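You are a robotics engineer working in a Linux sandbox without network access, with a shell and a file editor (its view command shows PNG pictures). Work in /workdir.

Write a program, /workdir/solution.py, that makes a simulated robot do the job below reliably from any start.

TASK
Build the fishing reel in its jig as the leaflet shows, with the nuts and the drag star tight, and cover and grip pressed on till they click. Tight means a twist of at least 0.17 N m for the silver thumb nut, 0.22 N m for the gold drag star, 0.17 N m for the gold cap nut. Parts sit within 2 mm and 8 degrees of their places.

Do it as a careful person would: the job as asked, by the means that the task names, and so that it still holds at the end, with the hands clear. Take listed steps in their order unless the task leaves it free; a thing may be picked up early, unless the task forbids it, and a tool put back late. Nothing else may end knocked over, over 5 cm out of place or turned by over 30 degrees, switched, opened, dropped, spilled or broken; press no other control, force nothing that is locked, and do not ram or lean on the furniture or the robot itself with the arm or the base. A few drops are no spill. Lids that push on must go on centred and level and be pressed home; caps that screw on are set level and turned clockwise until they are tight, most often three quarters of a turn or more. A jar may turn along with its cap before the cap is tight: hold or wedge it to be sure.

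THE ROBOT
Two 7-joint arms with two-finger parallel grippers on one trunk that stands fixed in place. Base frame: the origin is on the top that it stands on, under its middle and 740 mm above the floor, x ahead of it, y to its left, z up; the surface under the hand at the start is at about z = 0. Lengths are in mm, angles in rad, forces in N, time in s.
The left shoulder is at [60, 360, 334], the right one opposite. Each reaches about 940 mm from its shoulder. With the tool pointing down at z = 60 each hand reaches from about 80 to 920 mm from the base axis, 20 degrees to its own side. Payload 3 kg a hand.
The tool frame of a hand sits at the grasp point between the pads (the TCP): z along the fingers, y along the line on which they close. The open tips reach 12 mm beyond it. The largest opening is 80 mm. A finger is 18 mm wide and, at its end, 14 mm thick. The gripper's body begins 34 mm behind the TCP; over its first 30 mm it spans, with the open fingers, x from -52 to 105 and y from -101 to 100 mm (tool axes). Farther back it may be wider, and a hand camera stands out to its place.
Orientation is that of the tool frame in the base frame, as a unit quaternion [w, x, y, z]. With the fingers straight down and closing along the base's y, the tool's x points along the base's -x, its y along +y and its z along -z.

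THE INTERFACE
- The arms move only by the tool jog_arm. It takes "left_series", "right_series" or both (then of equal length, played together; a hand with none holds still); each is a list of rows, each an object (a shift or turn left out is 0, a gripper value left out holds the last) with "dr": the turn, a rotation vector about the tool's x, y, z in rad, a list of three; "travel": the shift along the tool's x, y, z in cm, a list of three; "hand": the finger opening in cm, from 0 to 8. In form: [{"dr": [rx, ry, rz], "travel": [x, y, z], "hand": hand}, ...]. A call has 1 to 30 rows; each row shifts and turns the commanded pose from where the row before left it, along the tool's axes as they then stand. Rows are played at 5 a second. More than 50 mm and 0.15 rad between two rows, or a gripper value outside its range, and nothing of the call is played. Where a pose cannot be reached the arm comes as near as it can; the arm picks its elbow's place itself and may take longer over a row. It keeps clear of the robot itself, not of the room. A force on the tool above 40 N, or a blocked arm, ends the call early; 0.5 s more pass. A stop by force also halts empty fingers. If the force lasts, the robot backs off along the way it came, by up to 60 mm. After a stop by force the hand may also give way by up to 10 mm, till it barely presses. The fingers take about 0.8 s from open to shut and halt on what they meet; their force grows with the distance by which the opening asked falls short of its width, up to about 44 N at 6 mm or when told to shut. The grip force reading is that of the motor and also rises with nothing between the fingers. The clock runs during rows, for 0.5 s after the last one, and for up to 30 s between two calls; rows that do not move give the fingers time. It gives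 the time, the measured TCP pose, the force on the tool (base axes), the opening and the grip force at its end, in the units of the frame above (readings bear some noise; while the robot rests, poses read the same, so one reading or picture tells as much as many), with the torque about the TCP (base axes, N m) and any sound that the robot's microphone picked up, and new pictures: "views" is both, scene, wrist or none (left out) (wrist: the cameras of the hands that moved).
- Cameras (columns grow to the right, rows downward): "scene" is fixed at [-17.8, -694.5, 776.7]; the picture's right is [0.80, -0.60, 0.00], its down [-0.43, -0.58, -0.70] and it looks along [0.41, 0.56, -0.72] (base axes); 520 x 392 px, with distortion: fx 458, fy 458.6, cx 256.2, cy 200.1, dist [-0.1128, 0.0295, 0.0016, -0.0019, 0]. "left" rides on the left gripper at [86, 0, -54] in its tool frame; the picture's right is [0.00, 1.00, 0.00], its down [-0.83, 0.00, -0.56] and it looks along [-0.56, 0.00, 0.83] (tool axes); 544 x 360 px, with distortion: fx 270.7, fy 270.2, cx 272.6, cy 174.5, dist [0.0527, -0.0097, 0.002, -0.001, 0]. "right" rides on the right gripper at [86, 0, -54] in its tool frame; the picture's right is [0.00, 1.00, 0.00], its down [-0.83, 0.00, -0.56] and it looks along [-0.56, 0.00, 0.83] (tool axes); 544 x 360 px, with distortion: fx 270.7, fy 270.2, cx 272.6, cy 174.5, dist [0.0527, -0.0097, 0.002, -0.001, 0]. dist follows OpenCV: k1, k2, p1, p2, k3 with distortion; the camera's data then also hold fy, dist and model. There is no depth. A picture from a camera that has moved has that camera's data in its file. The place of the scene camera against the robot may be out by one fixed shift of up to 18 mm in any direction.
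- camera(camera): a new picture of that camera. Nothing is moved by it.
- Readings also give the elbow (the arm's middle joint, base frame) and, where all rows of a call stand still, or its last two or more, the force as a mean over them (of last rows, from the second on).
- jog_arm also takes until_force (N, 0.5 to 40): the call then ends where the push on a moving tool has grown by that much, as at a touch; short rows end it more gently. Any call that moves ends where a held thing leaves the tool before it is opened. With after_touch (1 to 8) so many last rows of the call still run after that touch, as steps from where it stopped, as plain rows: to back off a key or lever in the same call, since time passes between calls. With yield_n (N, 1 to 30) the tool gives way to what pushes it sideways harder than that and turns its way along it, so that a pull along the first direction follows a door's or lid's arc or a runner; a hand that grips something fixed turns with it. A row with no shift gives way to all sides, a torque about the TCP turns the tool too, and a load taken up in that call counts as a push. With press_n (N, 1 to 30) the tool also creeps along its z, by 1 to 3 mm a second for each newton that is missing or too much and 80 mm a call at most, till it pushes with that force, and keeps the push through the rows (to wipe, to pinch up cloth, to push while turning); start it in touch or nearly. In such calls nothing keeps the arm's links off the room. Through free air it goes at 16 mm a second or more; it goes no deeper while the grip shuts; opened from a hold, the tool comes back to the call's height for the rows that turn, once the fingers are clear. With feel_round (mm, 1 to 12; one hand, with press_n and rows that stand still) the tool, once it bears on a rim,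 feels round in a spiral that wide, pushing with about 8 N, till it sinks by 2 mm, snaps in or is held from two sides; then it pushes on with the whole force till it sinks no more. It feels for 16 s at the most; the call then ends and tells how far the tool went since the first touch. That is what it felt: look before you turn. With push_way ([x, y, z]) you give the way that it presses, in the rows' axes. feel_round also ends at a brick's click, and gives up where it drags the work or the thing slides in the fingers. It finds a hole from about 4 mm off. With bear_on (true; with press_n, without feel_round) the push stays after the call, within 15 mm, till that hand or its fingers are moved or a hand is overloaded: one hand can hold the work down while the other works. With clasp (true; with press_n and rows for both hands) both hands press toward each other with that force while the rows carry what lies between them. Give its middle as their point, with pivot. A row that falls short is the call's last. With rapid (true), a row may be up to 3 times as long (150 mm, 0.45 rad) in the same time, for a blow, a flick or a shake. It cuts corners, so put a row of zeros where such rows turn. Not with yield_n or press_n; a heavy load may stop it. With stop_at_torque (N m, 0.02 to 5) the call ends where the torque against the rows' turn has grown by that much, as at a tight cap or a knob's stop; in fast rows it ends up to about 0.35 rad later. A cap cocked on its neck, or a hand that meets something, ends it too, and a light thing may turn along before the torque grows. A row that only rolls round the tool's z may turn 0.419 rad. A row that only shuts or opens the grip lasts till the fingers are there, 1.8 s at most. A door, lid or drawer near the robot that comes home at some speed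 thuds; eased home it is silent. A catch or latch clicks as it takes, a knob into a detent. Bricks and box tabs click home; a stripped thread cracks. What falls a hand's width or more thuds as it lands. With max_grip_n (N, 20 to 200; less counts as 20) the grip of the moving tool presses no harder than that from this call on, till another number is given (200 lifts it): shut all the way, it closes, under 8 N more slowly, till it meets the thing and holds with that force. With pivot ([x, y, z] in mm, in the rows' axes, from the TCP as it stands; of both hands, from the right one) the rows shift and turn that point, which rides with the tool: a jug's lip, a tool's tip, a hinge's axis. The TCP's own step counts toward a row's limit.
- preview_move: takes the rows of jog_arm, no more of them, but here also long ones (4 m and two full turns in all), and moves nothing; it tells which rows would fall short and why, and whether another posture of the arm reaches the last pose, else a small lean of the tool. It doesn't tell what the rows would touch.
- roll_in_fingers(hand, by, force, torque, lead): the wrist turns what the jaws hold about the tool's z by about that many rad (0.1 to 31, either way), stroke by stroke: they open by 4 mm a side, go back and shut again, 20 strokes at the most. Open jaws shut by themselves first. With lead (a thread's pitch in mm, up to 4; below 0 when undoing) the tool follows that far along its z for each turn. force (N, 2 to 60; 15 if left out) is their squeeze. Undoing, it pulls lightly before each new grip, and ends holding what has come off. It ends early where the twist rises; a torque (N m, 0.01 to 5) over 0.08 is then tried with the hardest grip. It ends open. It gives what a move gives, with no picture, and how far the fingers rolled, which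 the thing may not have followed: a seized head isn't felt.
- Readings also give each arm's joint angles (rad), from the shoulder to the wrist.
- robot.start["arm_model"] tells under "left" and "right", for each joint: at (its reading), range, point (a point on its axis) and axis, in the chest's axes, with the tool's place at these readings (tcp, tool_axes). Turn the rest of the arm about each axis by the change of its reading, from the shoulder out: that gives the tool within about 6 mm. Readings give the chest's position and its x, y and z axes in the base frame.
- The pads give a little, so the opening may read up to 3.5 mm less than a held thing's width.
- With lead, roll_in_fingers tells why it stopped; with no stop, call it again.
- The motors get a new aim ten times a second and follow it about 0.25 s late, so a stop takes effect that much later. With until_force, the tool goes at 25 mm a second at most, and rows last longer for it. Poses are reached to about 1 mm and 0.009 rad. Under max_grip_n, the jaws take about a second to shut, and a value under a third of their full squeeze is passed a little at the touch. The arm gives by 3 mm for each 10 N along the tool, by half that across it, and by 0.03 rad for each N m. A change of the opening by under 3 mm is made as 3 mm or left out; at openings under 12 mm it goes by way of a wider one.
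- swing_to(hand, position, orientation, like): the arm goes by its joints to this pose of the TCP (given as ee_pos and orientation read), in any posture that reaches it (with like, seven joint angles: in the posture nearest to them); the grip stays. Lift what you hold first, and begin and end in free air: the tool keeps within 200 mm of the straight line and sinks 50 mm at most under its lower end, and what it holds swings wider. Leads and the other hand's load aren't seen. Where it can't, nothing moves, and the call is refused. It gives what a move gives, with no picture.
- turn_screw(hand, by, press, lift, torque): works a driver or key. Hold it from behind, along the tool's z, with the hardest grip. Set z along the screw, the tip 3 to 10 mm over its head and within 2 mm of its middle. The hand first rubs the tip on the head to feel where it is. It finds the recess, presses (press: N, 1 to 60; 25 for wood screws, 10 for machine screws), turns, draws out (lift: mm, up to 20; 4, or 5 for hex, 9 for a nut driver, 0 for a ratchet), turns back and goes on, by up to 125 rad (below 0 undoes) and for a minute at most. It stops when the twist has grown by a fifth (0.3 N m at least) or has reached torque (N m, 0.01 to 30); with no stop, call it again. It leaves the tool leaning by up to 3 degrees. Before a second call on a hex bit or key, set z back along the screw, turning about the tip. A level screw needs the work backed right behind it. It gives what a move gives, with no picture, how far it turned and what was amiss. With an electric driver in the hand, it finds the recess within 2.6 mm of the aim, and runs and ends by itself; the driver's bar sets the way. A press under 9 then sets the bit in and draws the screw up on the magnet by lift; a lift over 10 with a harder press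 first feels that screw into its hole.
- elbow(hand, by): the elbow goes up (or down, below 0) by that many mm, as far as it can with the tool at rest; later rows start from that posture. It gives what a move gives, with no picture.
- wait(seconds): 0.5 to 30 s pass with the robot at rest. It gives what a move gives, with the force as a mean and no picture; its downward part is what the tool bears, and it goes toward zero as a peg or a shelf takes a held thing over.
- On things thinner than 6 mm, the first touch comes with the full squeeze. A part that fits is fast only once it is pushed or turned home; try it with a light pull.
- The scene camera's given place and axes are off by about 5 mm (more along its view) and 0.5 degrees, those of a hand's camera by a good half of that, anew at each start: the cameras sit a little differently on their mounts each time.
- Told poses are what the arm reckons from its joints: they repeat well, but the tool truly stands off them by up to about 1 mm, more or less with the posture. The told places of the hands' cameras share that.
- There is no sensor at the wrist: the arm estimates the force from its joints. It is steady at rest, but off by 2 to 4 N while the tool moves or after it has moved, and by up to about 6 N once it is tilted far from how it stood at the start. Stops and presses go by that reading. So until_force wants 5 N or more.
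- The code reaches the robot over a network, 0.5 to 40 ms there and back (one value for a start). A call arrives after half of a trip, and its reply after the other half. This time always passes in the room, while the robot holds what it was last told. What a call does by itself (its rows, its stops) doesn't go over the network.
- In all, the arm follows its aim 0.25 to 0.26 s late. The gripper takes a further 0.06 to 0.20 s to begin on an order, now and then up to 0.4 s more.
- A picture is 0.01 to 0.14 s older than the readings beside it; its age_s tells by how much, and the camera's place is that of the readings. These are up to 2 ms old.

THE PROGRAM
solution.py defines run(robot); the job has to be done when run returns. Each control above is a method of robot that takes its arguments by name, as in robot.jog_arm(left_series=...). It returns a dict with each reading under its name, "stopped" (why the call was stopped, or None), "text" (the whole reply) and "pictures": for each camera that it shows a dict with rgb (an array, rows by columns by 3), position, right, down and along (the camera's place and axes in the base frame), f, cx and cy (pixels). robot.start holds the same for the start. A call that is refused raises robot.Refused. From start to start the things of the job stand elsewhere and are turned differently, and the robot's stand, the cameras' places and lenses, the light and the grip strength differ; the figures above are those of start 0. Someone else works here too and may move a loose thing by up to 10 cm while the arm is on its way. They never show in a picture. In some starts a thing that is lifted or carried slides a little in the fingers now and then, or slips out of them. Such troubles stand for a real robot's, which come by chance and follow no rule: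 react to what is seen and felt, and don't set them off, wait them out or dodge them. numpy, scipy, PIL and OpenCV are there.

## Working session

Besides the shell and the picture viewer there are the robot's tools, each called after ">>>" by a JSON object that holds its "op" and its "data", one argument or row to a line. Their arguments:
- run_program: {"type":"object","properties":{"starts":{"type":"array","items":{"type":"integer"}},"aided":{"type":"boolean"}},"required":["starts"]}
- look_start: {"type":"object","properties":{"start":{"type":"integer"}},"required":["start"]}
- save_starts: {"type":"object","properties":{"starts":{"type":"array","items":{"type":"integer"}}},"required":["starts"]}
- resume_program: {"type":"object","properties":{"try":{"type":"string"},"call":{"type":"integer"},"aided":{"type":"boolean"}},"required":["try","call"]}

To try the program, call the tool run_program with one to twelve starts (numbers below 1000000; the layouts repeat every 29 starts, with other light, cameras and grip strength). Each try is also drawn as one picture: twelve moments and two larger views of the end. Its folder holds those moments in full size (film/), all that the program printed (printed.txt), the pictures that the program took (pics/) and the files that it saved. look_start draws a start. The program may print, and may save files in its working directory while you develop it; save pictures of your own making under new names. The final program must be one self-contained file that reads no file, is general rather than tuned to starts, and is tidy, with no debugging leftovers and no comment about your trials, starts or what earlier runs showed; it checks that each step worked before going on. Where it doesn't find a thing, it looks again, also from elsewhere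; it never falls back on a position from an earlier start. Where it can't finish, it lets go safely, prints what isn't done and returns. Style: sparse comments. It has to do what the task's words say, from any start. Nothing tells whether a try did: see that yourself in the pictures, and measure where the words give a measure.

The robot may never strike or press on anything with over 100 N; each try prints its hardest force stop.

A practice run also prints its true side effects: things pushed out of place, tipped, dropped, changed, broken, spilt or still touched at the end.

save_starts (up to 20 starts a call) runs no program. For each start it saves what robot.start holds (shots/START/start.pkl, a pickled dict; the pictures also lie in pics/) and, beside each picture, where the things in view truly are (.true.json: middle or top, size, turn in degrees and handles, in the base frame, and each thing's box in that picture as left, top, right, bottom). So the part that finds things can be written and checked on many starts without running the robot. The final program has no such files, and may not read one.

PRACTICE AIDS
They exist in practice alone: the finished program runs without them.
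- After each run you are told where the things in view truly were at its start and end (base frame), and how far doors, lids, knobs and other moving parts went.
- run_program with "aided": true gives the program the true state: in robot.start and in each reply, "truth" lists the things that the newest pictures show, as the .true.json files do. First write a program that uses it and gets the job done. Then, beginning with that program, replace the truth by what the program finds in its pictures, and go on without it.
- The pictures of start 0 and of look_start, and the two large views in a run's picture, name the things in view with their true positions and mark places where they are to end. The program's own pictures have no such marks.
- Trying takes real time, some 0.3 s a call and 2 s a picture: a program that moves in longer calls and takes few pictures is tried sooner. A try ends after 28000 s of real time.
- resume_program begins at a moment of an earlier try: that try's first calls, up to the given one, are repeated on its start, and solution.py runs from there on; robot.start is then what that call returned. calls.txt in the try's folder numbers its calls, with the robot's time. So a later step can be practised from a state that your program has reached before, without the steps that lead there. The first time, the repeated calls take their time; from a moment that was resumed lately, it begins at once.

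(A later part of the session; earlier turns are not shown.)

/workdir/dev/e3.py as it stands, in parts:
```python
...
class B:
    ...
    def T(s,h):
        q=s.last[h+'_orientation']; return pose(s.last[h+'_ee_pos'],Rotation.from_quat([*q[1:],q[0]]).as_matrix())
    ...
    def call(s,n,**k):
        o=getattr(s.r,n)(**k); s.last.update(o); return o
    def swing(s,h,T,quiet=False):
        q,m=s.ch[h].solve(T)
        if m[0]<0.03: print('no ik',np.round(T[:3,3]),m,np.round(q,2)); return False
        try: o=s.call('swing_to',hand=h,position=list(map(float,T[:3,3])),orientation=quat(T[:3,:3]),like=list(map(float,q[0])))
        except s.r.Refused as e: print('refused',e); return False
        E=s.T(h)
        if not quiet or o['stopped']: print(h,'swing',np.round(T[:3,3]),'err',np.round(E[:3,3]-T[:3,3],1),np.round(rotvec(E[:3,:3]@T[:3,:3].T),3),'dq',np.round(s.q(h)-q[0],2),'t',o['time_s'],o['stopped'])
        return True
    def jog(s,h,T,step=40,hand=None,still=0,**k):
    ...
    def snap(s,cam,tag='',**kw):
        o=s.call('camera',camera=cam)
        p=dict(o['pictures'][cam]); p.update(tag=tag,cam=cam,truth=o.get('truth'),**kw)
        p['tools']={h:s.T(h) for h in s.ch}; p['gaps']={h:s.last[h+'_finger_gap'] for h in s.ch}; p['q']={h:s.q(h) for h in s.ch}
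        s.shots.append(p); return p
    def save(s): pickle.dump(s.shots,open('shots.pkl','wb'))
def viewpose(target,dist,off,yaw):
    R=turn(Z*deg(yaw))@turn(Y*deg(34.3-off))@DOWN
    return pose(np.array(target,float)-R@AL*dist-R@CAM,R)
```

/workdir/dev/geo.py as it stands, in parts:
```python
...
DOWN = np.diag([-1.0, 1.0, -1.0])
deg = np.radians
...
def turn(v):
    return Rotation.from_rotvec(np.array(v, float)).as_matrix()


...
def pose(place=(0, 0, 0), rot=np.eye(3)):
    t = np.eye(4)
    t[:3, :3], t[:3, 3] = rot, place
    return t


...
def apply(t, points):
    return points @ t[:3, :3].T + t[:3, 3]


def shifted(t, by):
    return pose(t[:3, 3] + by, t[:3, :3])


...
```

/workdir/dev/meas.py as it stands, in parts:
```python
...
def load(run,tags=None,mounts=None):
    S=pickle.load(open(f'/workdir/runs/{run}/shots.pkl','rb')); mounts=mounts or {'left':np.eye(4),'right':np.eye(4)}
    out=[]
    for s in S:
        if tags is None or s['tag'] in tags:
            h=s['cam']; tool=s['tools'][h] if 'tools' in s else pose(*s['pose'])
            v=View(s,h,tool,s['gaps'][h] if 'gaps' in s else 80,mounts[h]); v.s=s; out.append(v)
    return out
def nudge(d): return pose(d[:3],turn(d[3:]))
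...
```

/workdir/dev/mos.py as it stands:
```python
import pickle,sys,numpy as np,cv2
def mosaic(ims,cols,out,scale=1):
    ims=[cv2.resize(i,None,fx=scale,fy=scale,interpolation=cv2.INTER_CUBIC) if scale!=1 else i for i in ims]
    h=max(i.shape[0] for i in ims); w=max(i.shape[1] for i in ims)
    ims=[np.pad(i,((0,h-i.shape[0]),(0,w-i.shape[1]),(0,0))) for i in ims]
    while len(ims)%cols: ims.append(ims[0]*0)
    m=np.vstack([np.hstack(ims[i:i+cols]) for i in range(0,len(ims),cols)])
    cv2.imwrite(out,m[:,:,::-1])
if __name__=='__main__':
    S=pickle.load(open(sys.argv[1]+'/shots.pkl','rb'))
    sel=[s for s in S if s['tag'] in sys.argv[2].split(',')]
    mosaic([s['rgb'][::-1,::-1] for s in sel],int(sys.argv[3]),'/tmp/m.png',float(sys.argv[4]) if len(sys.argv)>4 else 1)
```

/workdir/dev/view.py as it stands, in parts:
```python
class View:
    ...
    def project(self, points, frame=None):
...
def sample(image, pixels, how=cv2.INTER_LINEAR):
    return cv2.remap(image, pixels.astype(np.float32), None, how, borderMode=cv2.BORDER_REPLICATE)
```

View /tmp/m.png

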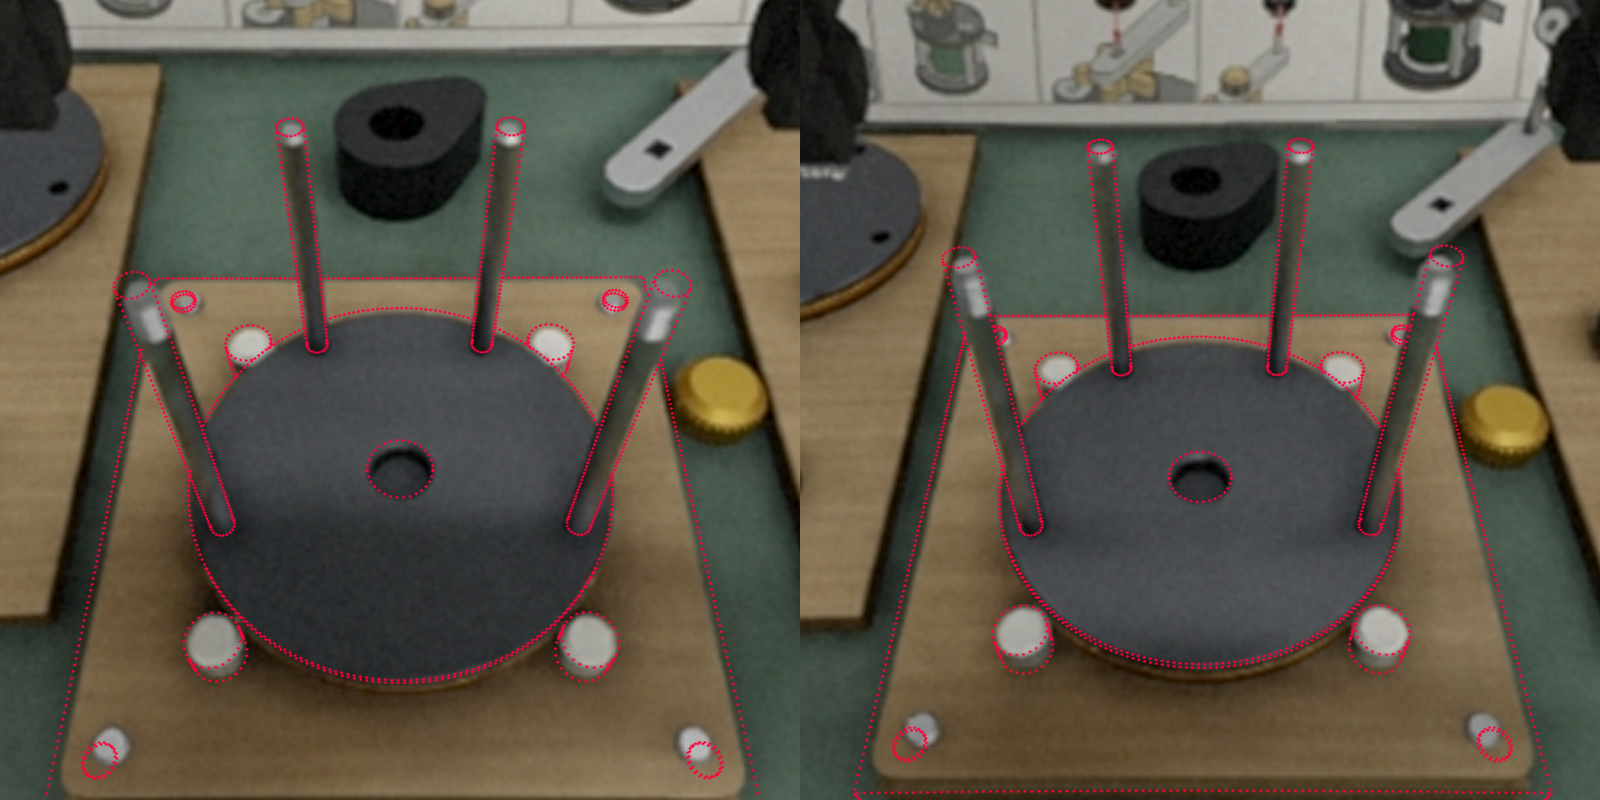

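```bash
cd /workdir; cat > dev/e4r.py <<'E'
def show(b,h,name,p,yaw,opening,lift=260):
    o='left' if h=='right' else 'right'; s=1 if h=='left' else -1
    G=pose(p,turn(Z*deg(yaw))@DOWN)
    H=shifted(G,Z*(lift-p[2]))
    if not b.swing(h,H,True): return
    b.jog(h,shifted(G,Z*90),hand=opening); b.snap(h,name+':pre',G=G)
    b.jog(h,shifted(G,Z*30)); b.snap(h,name+':pre',G=G)
    if b.jog(h,G,step=10,until_force=12)['stopped']: b.jog(h,H); return
    b.snap(h,name+':at',G=G)
    b.call('jog_arm',**{h+'_series':[{'hand':0}]})
    print(name,'gap',b.last[h+'_finger_gap'],b.last[h+'_finger_force'],b.last[h+'_contact_force'])
    b.jog(h,H)
    C=np.array([330,-s*0,330.]); 
    R=turn(Z*deg(-90*s))@DOWN
    drop={'spool':50,'head':25}.get(name,8)
    b.swing(h,pose(C+[0,60*s,0],R),True); b.snap(h,name+':hand')
    d={'spool':165,'head':165,'foot':150,'crank':150}.get(name,130)
    b.swing(o,viewpose(C-[0,0,drop+15],d,90,90*s),True)
    b.jog(h,pose(C,R)); b.snap(o,name+':side',holder=h)
    b.jog(h,pose(C+[0,s*drop*.6,-drop*.5],turn(X*deg(-50*s))@R)); b.snap(o,name+':side',holder=h)
    b.jog(h,pose(C+[0,60*s,0],R))
    b.jog(o,shifted(b.T(o),Y*-s*130))
    b.swing(h,H,True)
    b.jog(h,shifted(G,Z*15)); b.jog(h,shifted(G,Z*0.3),step=5,until_force=10)
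    b.call('jog_arm',**{h+'_series':[{'hand':opening/10}]})
    b.jog(h,H)
def run(robot):
    b=B(robot)
    start2=abs(robot.start['left_ee_pos'][0]-531.8)<1
    b.swing('right',pose([350,-380,350],DOWN)); b.swing('left',pose([350,330,350],DOWN))
    if start2:
        show(b,'left','bush',[233,311,16],180,40)
        b.swing('left',pose([350,330,350],DOWN))
        for a in (('pinion',[146,-110,14],90,35),('gear',[510,-441,14],0,55),('black',[350,-280,26],0,45),('steel',[350,-210,26],0,45),('sleeve',[185,-312,20],180,45),('star',[291,-419,24],0,80),('grip',[360,-335,35],0,45),('crank',[433,-104,24],-43,40),('cover',[426,-5,24],-54,65)):
            show(b,'right',*a)
    else:
        show(b,'left','spool',[347,353,86],0,50)
        show(b,'left','nut',[456,398,24],0,45)
        show(b,'left','foot',[232,447,23],77-180,76)
        b.swing('left',pose([350,330,350],DOWN))
        for yaw in (0,-90,180,90):
            pass
        b.swing('right',viewpose([330,0,390],200,90,90))
        for yaw in (0,-45,-90,-135,-180):
            b.swing('left',pose([330,70,330],turn(Z*deg(yaw))@DOWN)); b.snap('right','handgeo')
        b.swing('left',pose([330,50,380],turn(X*deg(-80))@turn(Z*deg(-90))@DOWN)); b.snap('right','handgeo')
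    b.save()
E
cat dev/geo.py dev/kin.py dev/e3.py dev/e4r.py > solution.py; python3 - <<'E'
import pickle
for i in (0,2): print(pickle.load(open(f'/workdir/shots/{i}/start.pkl','rb'))['left_ee_pos'])
E
```

```text
[588.6, -33.5, 290.8]
[531.8, 141.9, 303.4]
```

>>> {"op": "run_program", "data": {
  "starts": [2,0],
  "aided": true
}}

```text
start 2: the program ran to its end; ended at 224 s after 188 calls; force stops 0; side effects: none; picture: runs/007_start2/film.png
truly, at the start (base frame, mm): brass spool bush middle [233.0, 311.0, 8.0], turned -142.0 degrees; green braid spool middle [503.0, 306.0, 46.0], turned -27.0 degrees; reel foot middle [352.0, 301.0, 23.0], turned 59.0 degrees; frame pillar middle [290.0, 242.0, 42.0], turned -89.0 degrees; frame pillar middle [291.0, 187.0, 42.0], turned -89.0 degrees; reel head plate middle [409.0, 152.0, 48.0], turned -89.0 degrees; steel pinion middle [146.0, -110.0, 6.0], turned 53.0 degrees; brass main gear middle [510.0, -441.0, 5.0], turned 46.0 degrees; black drag washer middle [350.0, -140.0, 19.0], turned -90.0 degrees; steel drag washer middle [350.0, -210.0, 20.0], turned -90.0 degrees; black drag washer middle [350.0, -280.0, 19.0], turned -90.0 degrees; flanged drag sleeve middle [185.0, -312.0, 9.0], turned 101.0 degrees; crank arm middle [433.0, -104.0, 25.0], turned -133.0 degrees; silver thumb nut middle [220.0, 126.0, 7.0], turned -68.0 degrees; silver thumb nut middle [332.0, 407.0, 17.0], turned 109.0 degrees; black gear cover middle [426.0, -5.0, 13.0], turned -144.0 degrees
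truly, at the end (base frame, mm): brass spool bush middle [233.0, 311.0, 8.0], turned -142.0 degrees; green braid spool middle [503.0, 306.0, 46.0], turned -27.0 degrees; reel foot middle [352.0, 301.0, 23.0], turned 59.0 degrees; frame pillar middle [290.0, 242.0, 42.0], turned -89.0 degrees; frame pillar middle [291.0, 187.0, 42.0], turned -89.0 degrees; reel head plate middle [409.0, 152.0, 48.0], turned -89.0 degrees; steel pinion middle [147.0, -109.0, 6.0], turned 53.0 degrees; brass main gear middle [510.0, -442.0, 5.0], turned 46.0 degrees; black drag washer middle [350.0, -140.0, 19.0], turned -90.0 degrees; steel drag washer middle [350.0, -210.0, 20.0], turned -90.0 degrees; black drag washer middle [351.0, -280.0, 19.0], turned -90.0 degrees; flanged drag sleeve middle [185.0, -312.0, 9.0], turned 101.0 degrees; crank arm middle [433.0, -105.0, 25.0], turned -133.0 degrees; silver thumb nut middle [220.0, 126.0, 7.0], turned -68.0 degrees; silver thumb nut middle [332.0, 407.0, 17.0], turned 109.0 degrees; black gear cover middle [426.0, -5.0, 13.0], turned -144.0 degrees
right swing [ 350. -380.  350.] err [0.  0.2 0.4] [ 0.002 -0.004  0.   ] dq [ 0. -0. -0.  0. -0. -0.  0.] t 1.4 None
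left swing [350. 330. 350.] err [-0.2 -0.3  0.2] [ 0.002 -0.002  0.   ] dq [-0. -0.  0. -0. -0. -0.  0.] t 3.4 None
no ik [233. 311. 260.] [-1.] [[-0.46 -1.73  0.77  3.04  0.77  1.76 -3.59]]
left swing [350. 330. 350.] err [-0.1 -0.4 -0.1] [0.004 0.    0.   ] dq [-0.  0.  0. -0. -0. -0.  0.] t 4.2 None
pinion gap 12.6 41.2 [0.0, 0.4, -0.1]
gear gap 33.7 40.8 [-0.4, -0.1, 1.4]
black gap 28.9 40.6 [-0.6, 0.2, 1.0]
steel gap 28.9 41.0 [-0.2, 0.7, -0.3]
no ik [ 185. -312.  260.] [-1.] [[ 0.39 -1.73 -0.02  3.04 -0.02  1.7  -2.75]]
star gap 0.0 31.9 [0.1, -0.9, 0.3]
grip gap 26.6 41.0 [-0.6, 0.2, 0.1]
crank gap 17.0 40.8 [-0.1, 1.1, 0.3]
cover gap 42.5 41.0 [-0.6, 1.0, 0.8]

start 0: the program ran to its end; ended at 53 s after 46 calls; force stops 0; side effects: none; picture: runs/007_start0/film.png
truly, at the start (base frame, mm): green braid spool middle [347.0, 353.0, 56.0], turned 180.0 degrees; reel foot middle [232.0, 447.0, 13.0], turned 167.0 degrees; frame pillar middle [267.0, 255.0, 42.0], turned -95.0 degrees; frame pillar middle [262.0, 200.0, 42.0], turned -95.0 degrees; reel head plate middle [380.0, 201.0, 48.0], turned 68.0 degrees; steel pinion middle [321.0, -322.0, 16.0], turned 83.0 degrees; black drag washer middle [350.0, -140.0, 19.0], turned -90.0 degrees; steel drag washer middle [350.0, -210.0, 20.0], turned -90.0 degrees; black drag washer middle [350.0, -280.0, 19.0], turned -90.0 degrees; flanged drag sleeve middle [502.0, -337.0, 9.0], turned 18.0 degrees; crank arm middle [421.0, -356.0, 31.0], turned -129.0 degrees; silver thumb nut middle [221.0, 289.0, 9.0], turned 52.0 degrees; silver thumb nut middle [456.0, 398.0, 17.0], turned 108.0 degrees; black gear cover middle [412.0, -252.0, 23.0], turned -164.0 degrees; gold drag star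 middle [288.0, -422.0, 16.0], turned -4.0 degrees; gold cap nut middle [233.0, -307.0, 12.0], turned -104.0 degrees
truly, at the end (base frame, mm): brass spool bush middle [210.0, -129.0, 8.0], turned -63.0 degrees; green braid spool middle [347.0, 353.0, 56.0], turned -180.0 degrees; reel foot middle [232.0, 447.0, 13.0], turned 167.0 degrees; frame pillar middle [267.0, 255.0, 42.0], turned -95.0 degrees; frame pillar middle [262.0, 200.0, 42.0], turned -95.0 degrees; reel head plate middle [380.0, 201.0, 48.0], turned 68.0 degrees; steel pinion middle [321.0, -322.0, 16.0], turned 83.0 degrees; brass main gear middle [65.0, -143.0, 5.0], turned -150.0 degrees; black drag washer middle [350.0, -140.0, 19.0], turned -90.0 degrees; steel drag washer middle [350.0, -210.0, 20.0], turned -90.0 degrees; black drag washer middle [350.0, -280.0, 19.0], turned -90.0 degrees; flanged drag sleeve middle [502.0, -337.0, 9.0], turned 18.0 degrees; crank arm middle [421.0, -356.0, 31.0], turned -129.0 degrees; silver thumb nut middle [221.0, 289.0, 9.0], turned 52.0 degrees; silver thumb nut middle [457.0, 399.0, 17.0], turned 107.0 degrees; black gear cover middle [412.0, -252.0, 23.0], turned -164.0 degrees
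right swing [ 350. -380.  350.] err [-0.2  0.1 -0.1] [ 0.    -0.004  0.   ] dq [-0. -0.  0.  0. -0. -0.  0.] t 1.4 None
left swing [350. 330. 350.] err [ 0.1 -0.4 -0.3] [0.    0.004 0.002] dq [ 0.  0.  0. -0.  0.  0.  0.] t 4.1 None
stopped stopped in row 3 (left hand): the force on the tool changed by as much as was asked; the commanded pose now lies on the row's line, as far along as the tool got
nut gap 23.5 43.8 [0.4, -1.0, 0.2]
no ik [232. 447. 260.] [-1.] [[ 0.37 -1.73 -0.84  3.04 -0.85  1.77 -1.47]]
left swing [350. 330. 350.] err [-0.3 -0.2 -0.4] [ 0.002 -0.004  0.   ] dq [-0.01 -0.01  0.01  0.01  0.   -0.    0.  ] t 40.2 None
right swing [ 330. -107.  431.] err [-0.2  0.6  0.2] [-0.006  0.001  0.001] dq [-0.  0.  0. -0. -0.  0.  0.] t 41.2 None
left swing [330.  70. 330.] err [-0.3 -0.8 -0.1] [ 0.004 -0.004 -0.002] dq [-0.02 -0.    0.02  0.    0.01 -0.   -0.  ] t 42.8 None
left swing [330.  70. 330.] err [ 0.1 -0.3 -0.4] [-0.001  0.003 -0.   ] dq [-0.  0.  0. -0.  0.  0. -0.] t 44.6 None
left swing [330.  70. 330.] err [ 0.  -0.2  0.2] [0.001 0.004 0.001] dq [ 0.  0. -0. -0. -0.  0.  0.] t 46.4 None
left swing [330.  70. 330.] err [-0.3 -0.2  0. ] [ 0.002  0.001 -0.001] dq [ 0.01  0.   -0.01 -0.   -0.    0.    0.  ] t 48.1 None
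left swing [330.  70. 330.] err [-0.5 -0.3 -0.3] [ 0.002  0.    -0.   ] dq [ 0.03  0.   -0.03  0.   -0.02 -0.    0.01] t 49.9 None
left swing [330.  50. 380.] err [-0.3  0.3  0.2] [-0.001 -0.001 -0.001] dq [-0. -0.  0.  0.  0.  0. -0.] t 52.9 None
```

```bash
cd /workdir; cat > /tmp/k.py <<'E'
exec(open('/workdir/dev/meas.py').read())
V=load('007_start2')+load('007_start0')
ims=[]
def crop(v,c,half,W):
    s=-W/(2*half); M=np.array([[s,0,W/2-s*c[0]],[0,s,W/2-s*c[1]]]); im=cv2.warpAffine(v.rgb,M,(W,W),flags=cv2.INTER_CUBIC); return (255*(im/255.)**0.7).astype(np.uint8)
for n in ('pinion','gear','steel','nut','grip','cover','crank','star'):
    half={'cover':75,'crank':110,'star':85}.get(n,50)
    for v in V:
        if v.s['tag'].split(':')[0]==n and v.s['tag'].split(':')[1] in ('hand','side'):
            T=v.s['tools'][v.s.get('holder',v.hand)]
            if n=='star': continue
            ims.append(crop(v,v.project(apply(T,Z*8)),half,290))
ims+=[crop(v,v.project(np.array([291,-419,16.])),85,290) for v in V if v.s['tag'] in('star:pre','star:at')]
mosaic(ims,6,'/tmp/m.png')
E
python3 /tmp/k.py
```

```text
(no output)
```

View /tmp/m.png

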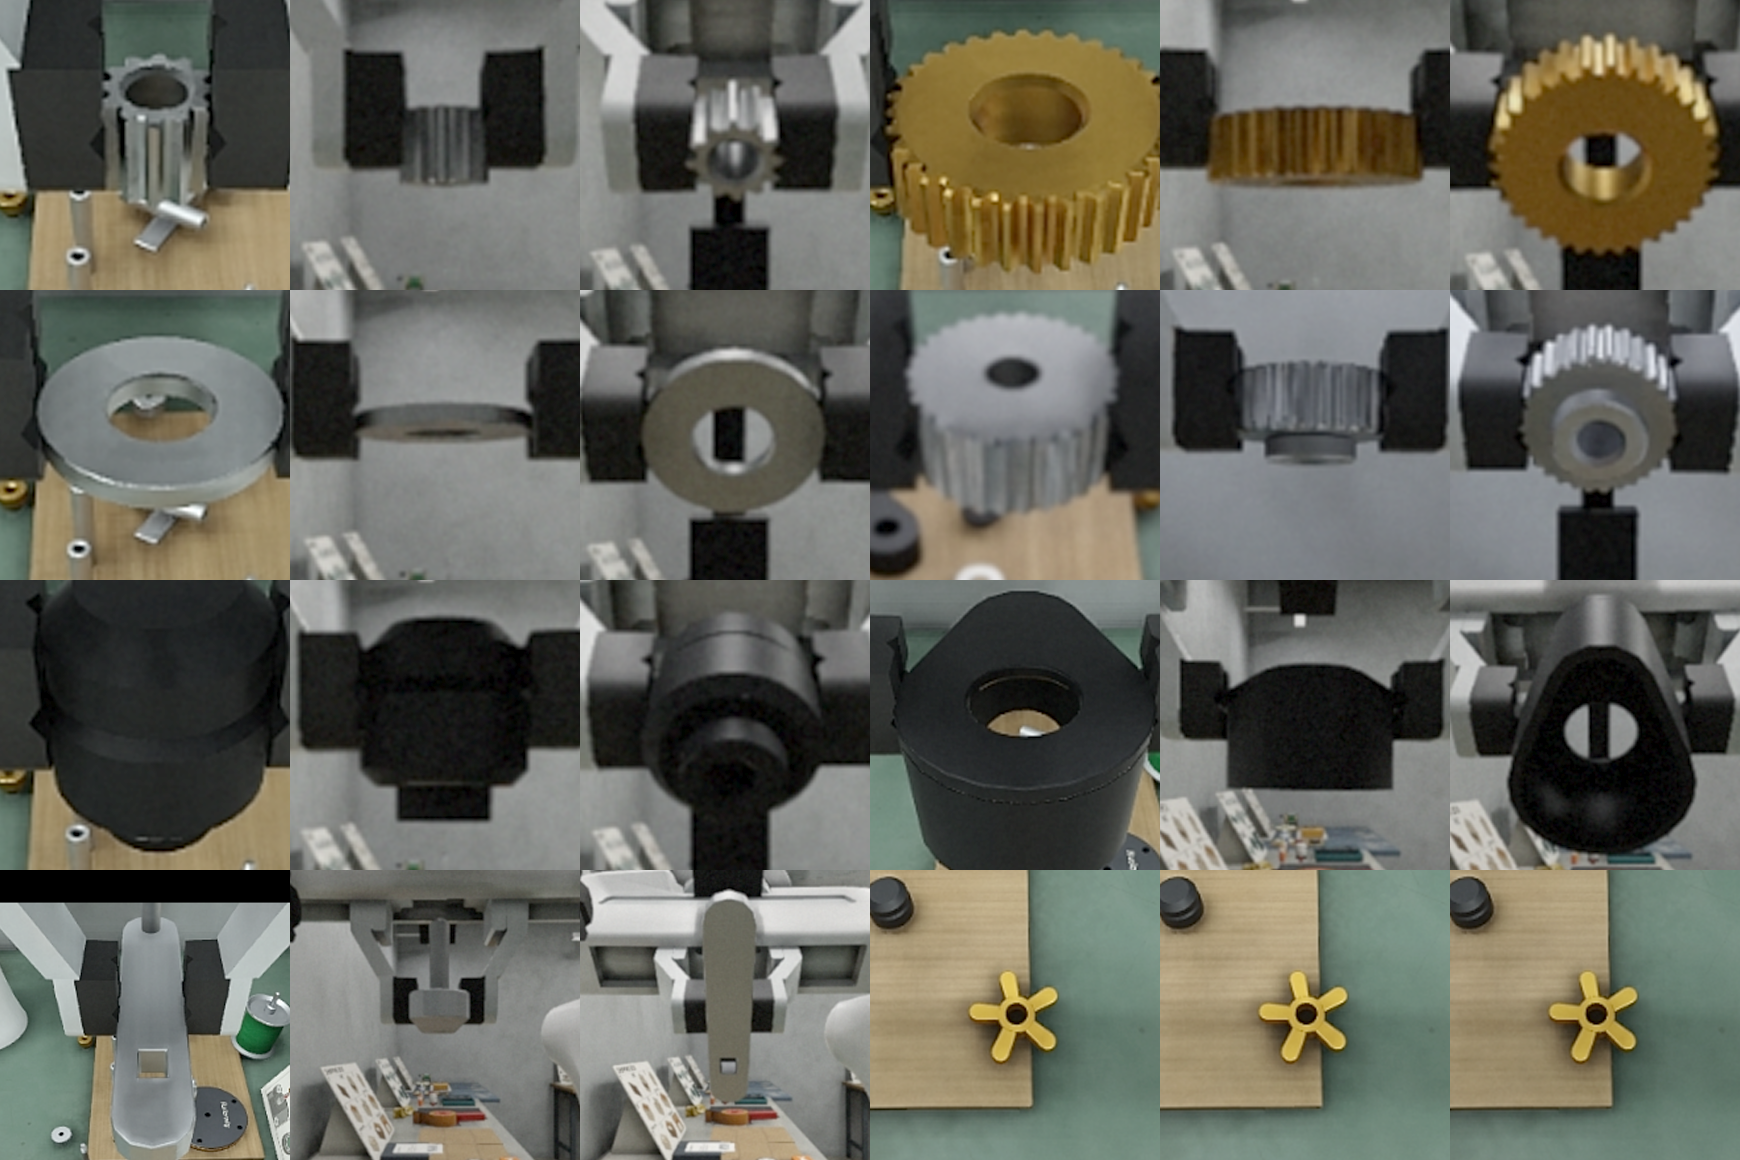

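```bash
cd /workdir
cat > /tmp/k.py <<'E'
exec(open('/workdir/dev/meas.py').read())
V=load('007_start0',['handgeo'])
ims=[]
def ortho(v,T,a,b,ra,rb,s,off=np.zeros(3),step=20):
    A,B=np.meshgrid(np.arange(ra[0],ra[1],1/s),np.arange(rb[0],rb[1],1/s))
    im=sample(v.rgb,v.project(apply(T,A[...,None]*a+B[...,None]*b+off)),cv2.INTER_CUBIC); im=(255*(im/255.)**0.8).astype(np.uint8)
    o=im.copy()
    for x in range(int(np.ceil(ra[0]/step))*step,ra[1],step): cv2.line(o,(int((x-ra[0])*s),0),(int((x-ra[0])*s),9999),(255,0,0),1); cv2.putText(im,str(x),(int((x-ra[0])*s)+2,12),0,.4,(255,255,0),1); cv2.putText(o,str(x),(int((x-ra[0])*s)+2,12),0,.4,(255,255,0),1)
    for y in range(int(np.ceil(rb[0]/step))*step,rb[1],step): cv2.line(o,(0,int((y-rb[0])*s)),(9999,int((y-rb[0])*s)),(255,0,0),1); cv2.putText(im,str(y),(2,int((y-rb[0])*s)-2),0,.4,(255,255,0),1); cv2.putText(o,str(y),(2,int((y-rb[0])*s)-2),0,.4,(255,255,0),1)
    return cv2.addWeighted(im,.7,o,.3,0)
if __name__=='__main__':
    L=lambda i:V[i].s['tools']['left']
    ims=[ortho(V[0],L(0),X,Z,(-120,120),(-200,20),3),ortho(V[2],L(2),Y,Z,(-120,120),(-200,20),3),ortho(V[5],L(5),Y,X,(-120,120),(-90,130),3,Z*-40),ortho(V[4],L(4),X,Z,(-120,120),(-200,20),3)]
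    mosaic(ims,2,'/tmp/m.png')
E
python3 /tmp/k.py; sed -n '/^def ortho/,/return cv2.addW/p' /tmp/k.py >> dev/meas.py
```

```text
(no output)
```

View /tmp/m.png

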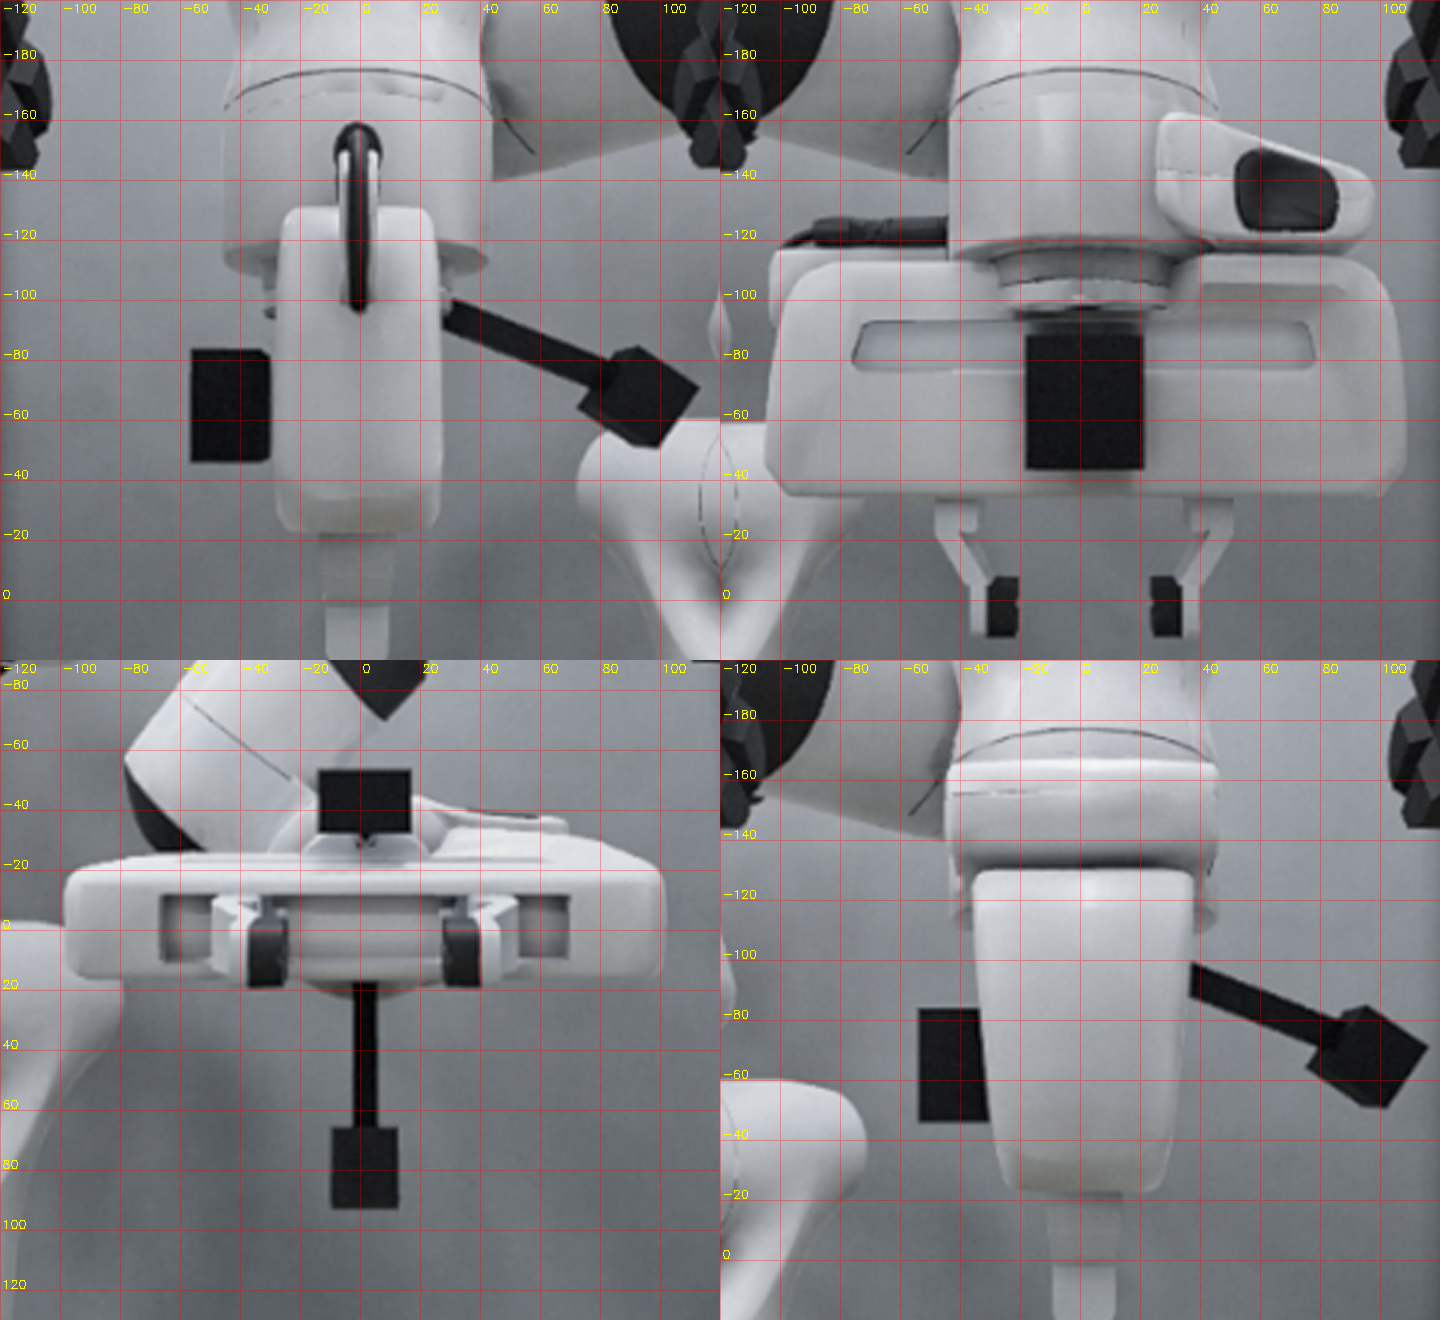

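```bash
cd /workdir
cat > /tmp/k.py <<'E'
exec(open('/workdir/dev/meas.py').read())
M={'left':nudge([1.36,.07,0,.0019,.001,.0003]),'right':nudge([0,-.75,-.7,0,-.0014,.006])}
V=load('004_start2',['survey'],M); F=load('004_start2',['foot'],M)
a=ortho(V[0],pose([0,0,0]),Y,X,(100,700),(100,620),1.2,step=50)
b=ortho(V[2],pose([0,0,0]),Y,X,(-250,350),(-80,440),1.2,step=50)
c=ortho(V[3],pose([0,0,10]),Y,X,(70,440),(230,480),2,step=20)
d=ortho(V[4],pose([0,0,10]),Y,X,(-450,-80),(230,480),2,step=20)
mosaic([a,b,c,d],2,'/tmp/m.png')
E
python3 /tmp/k.py
```

```text
(no output)
```

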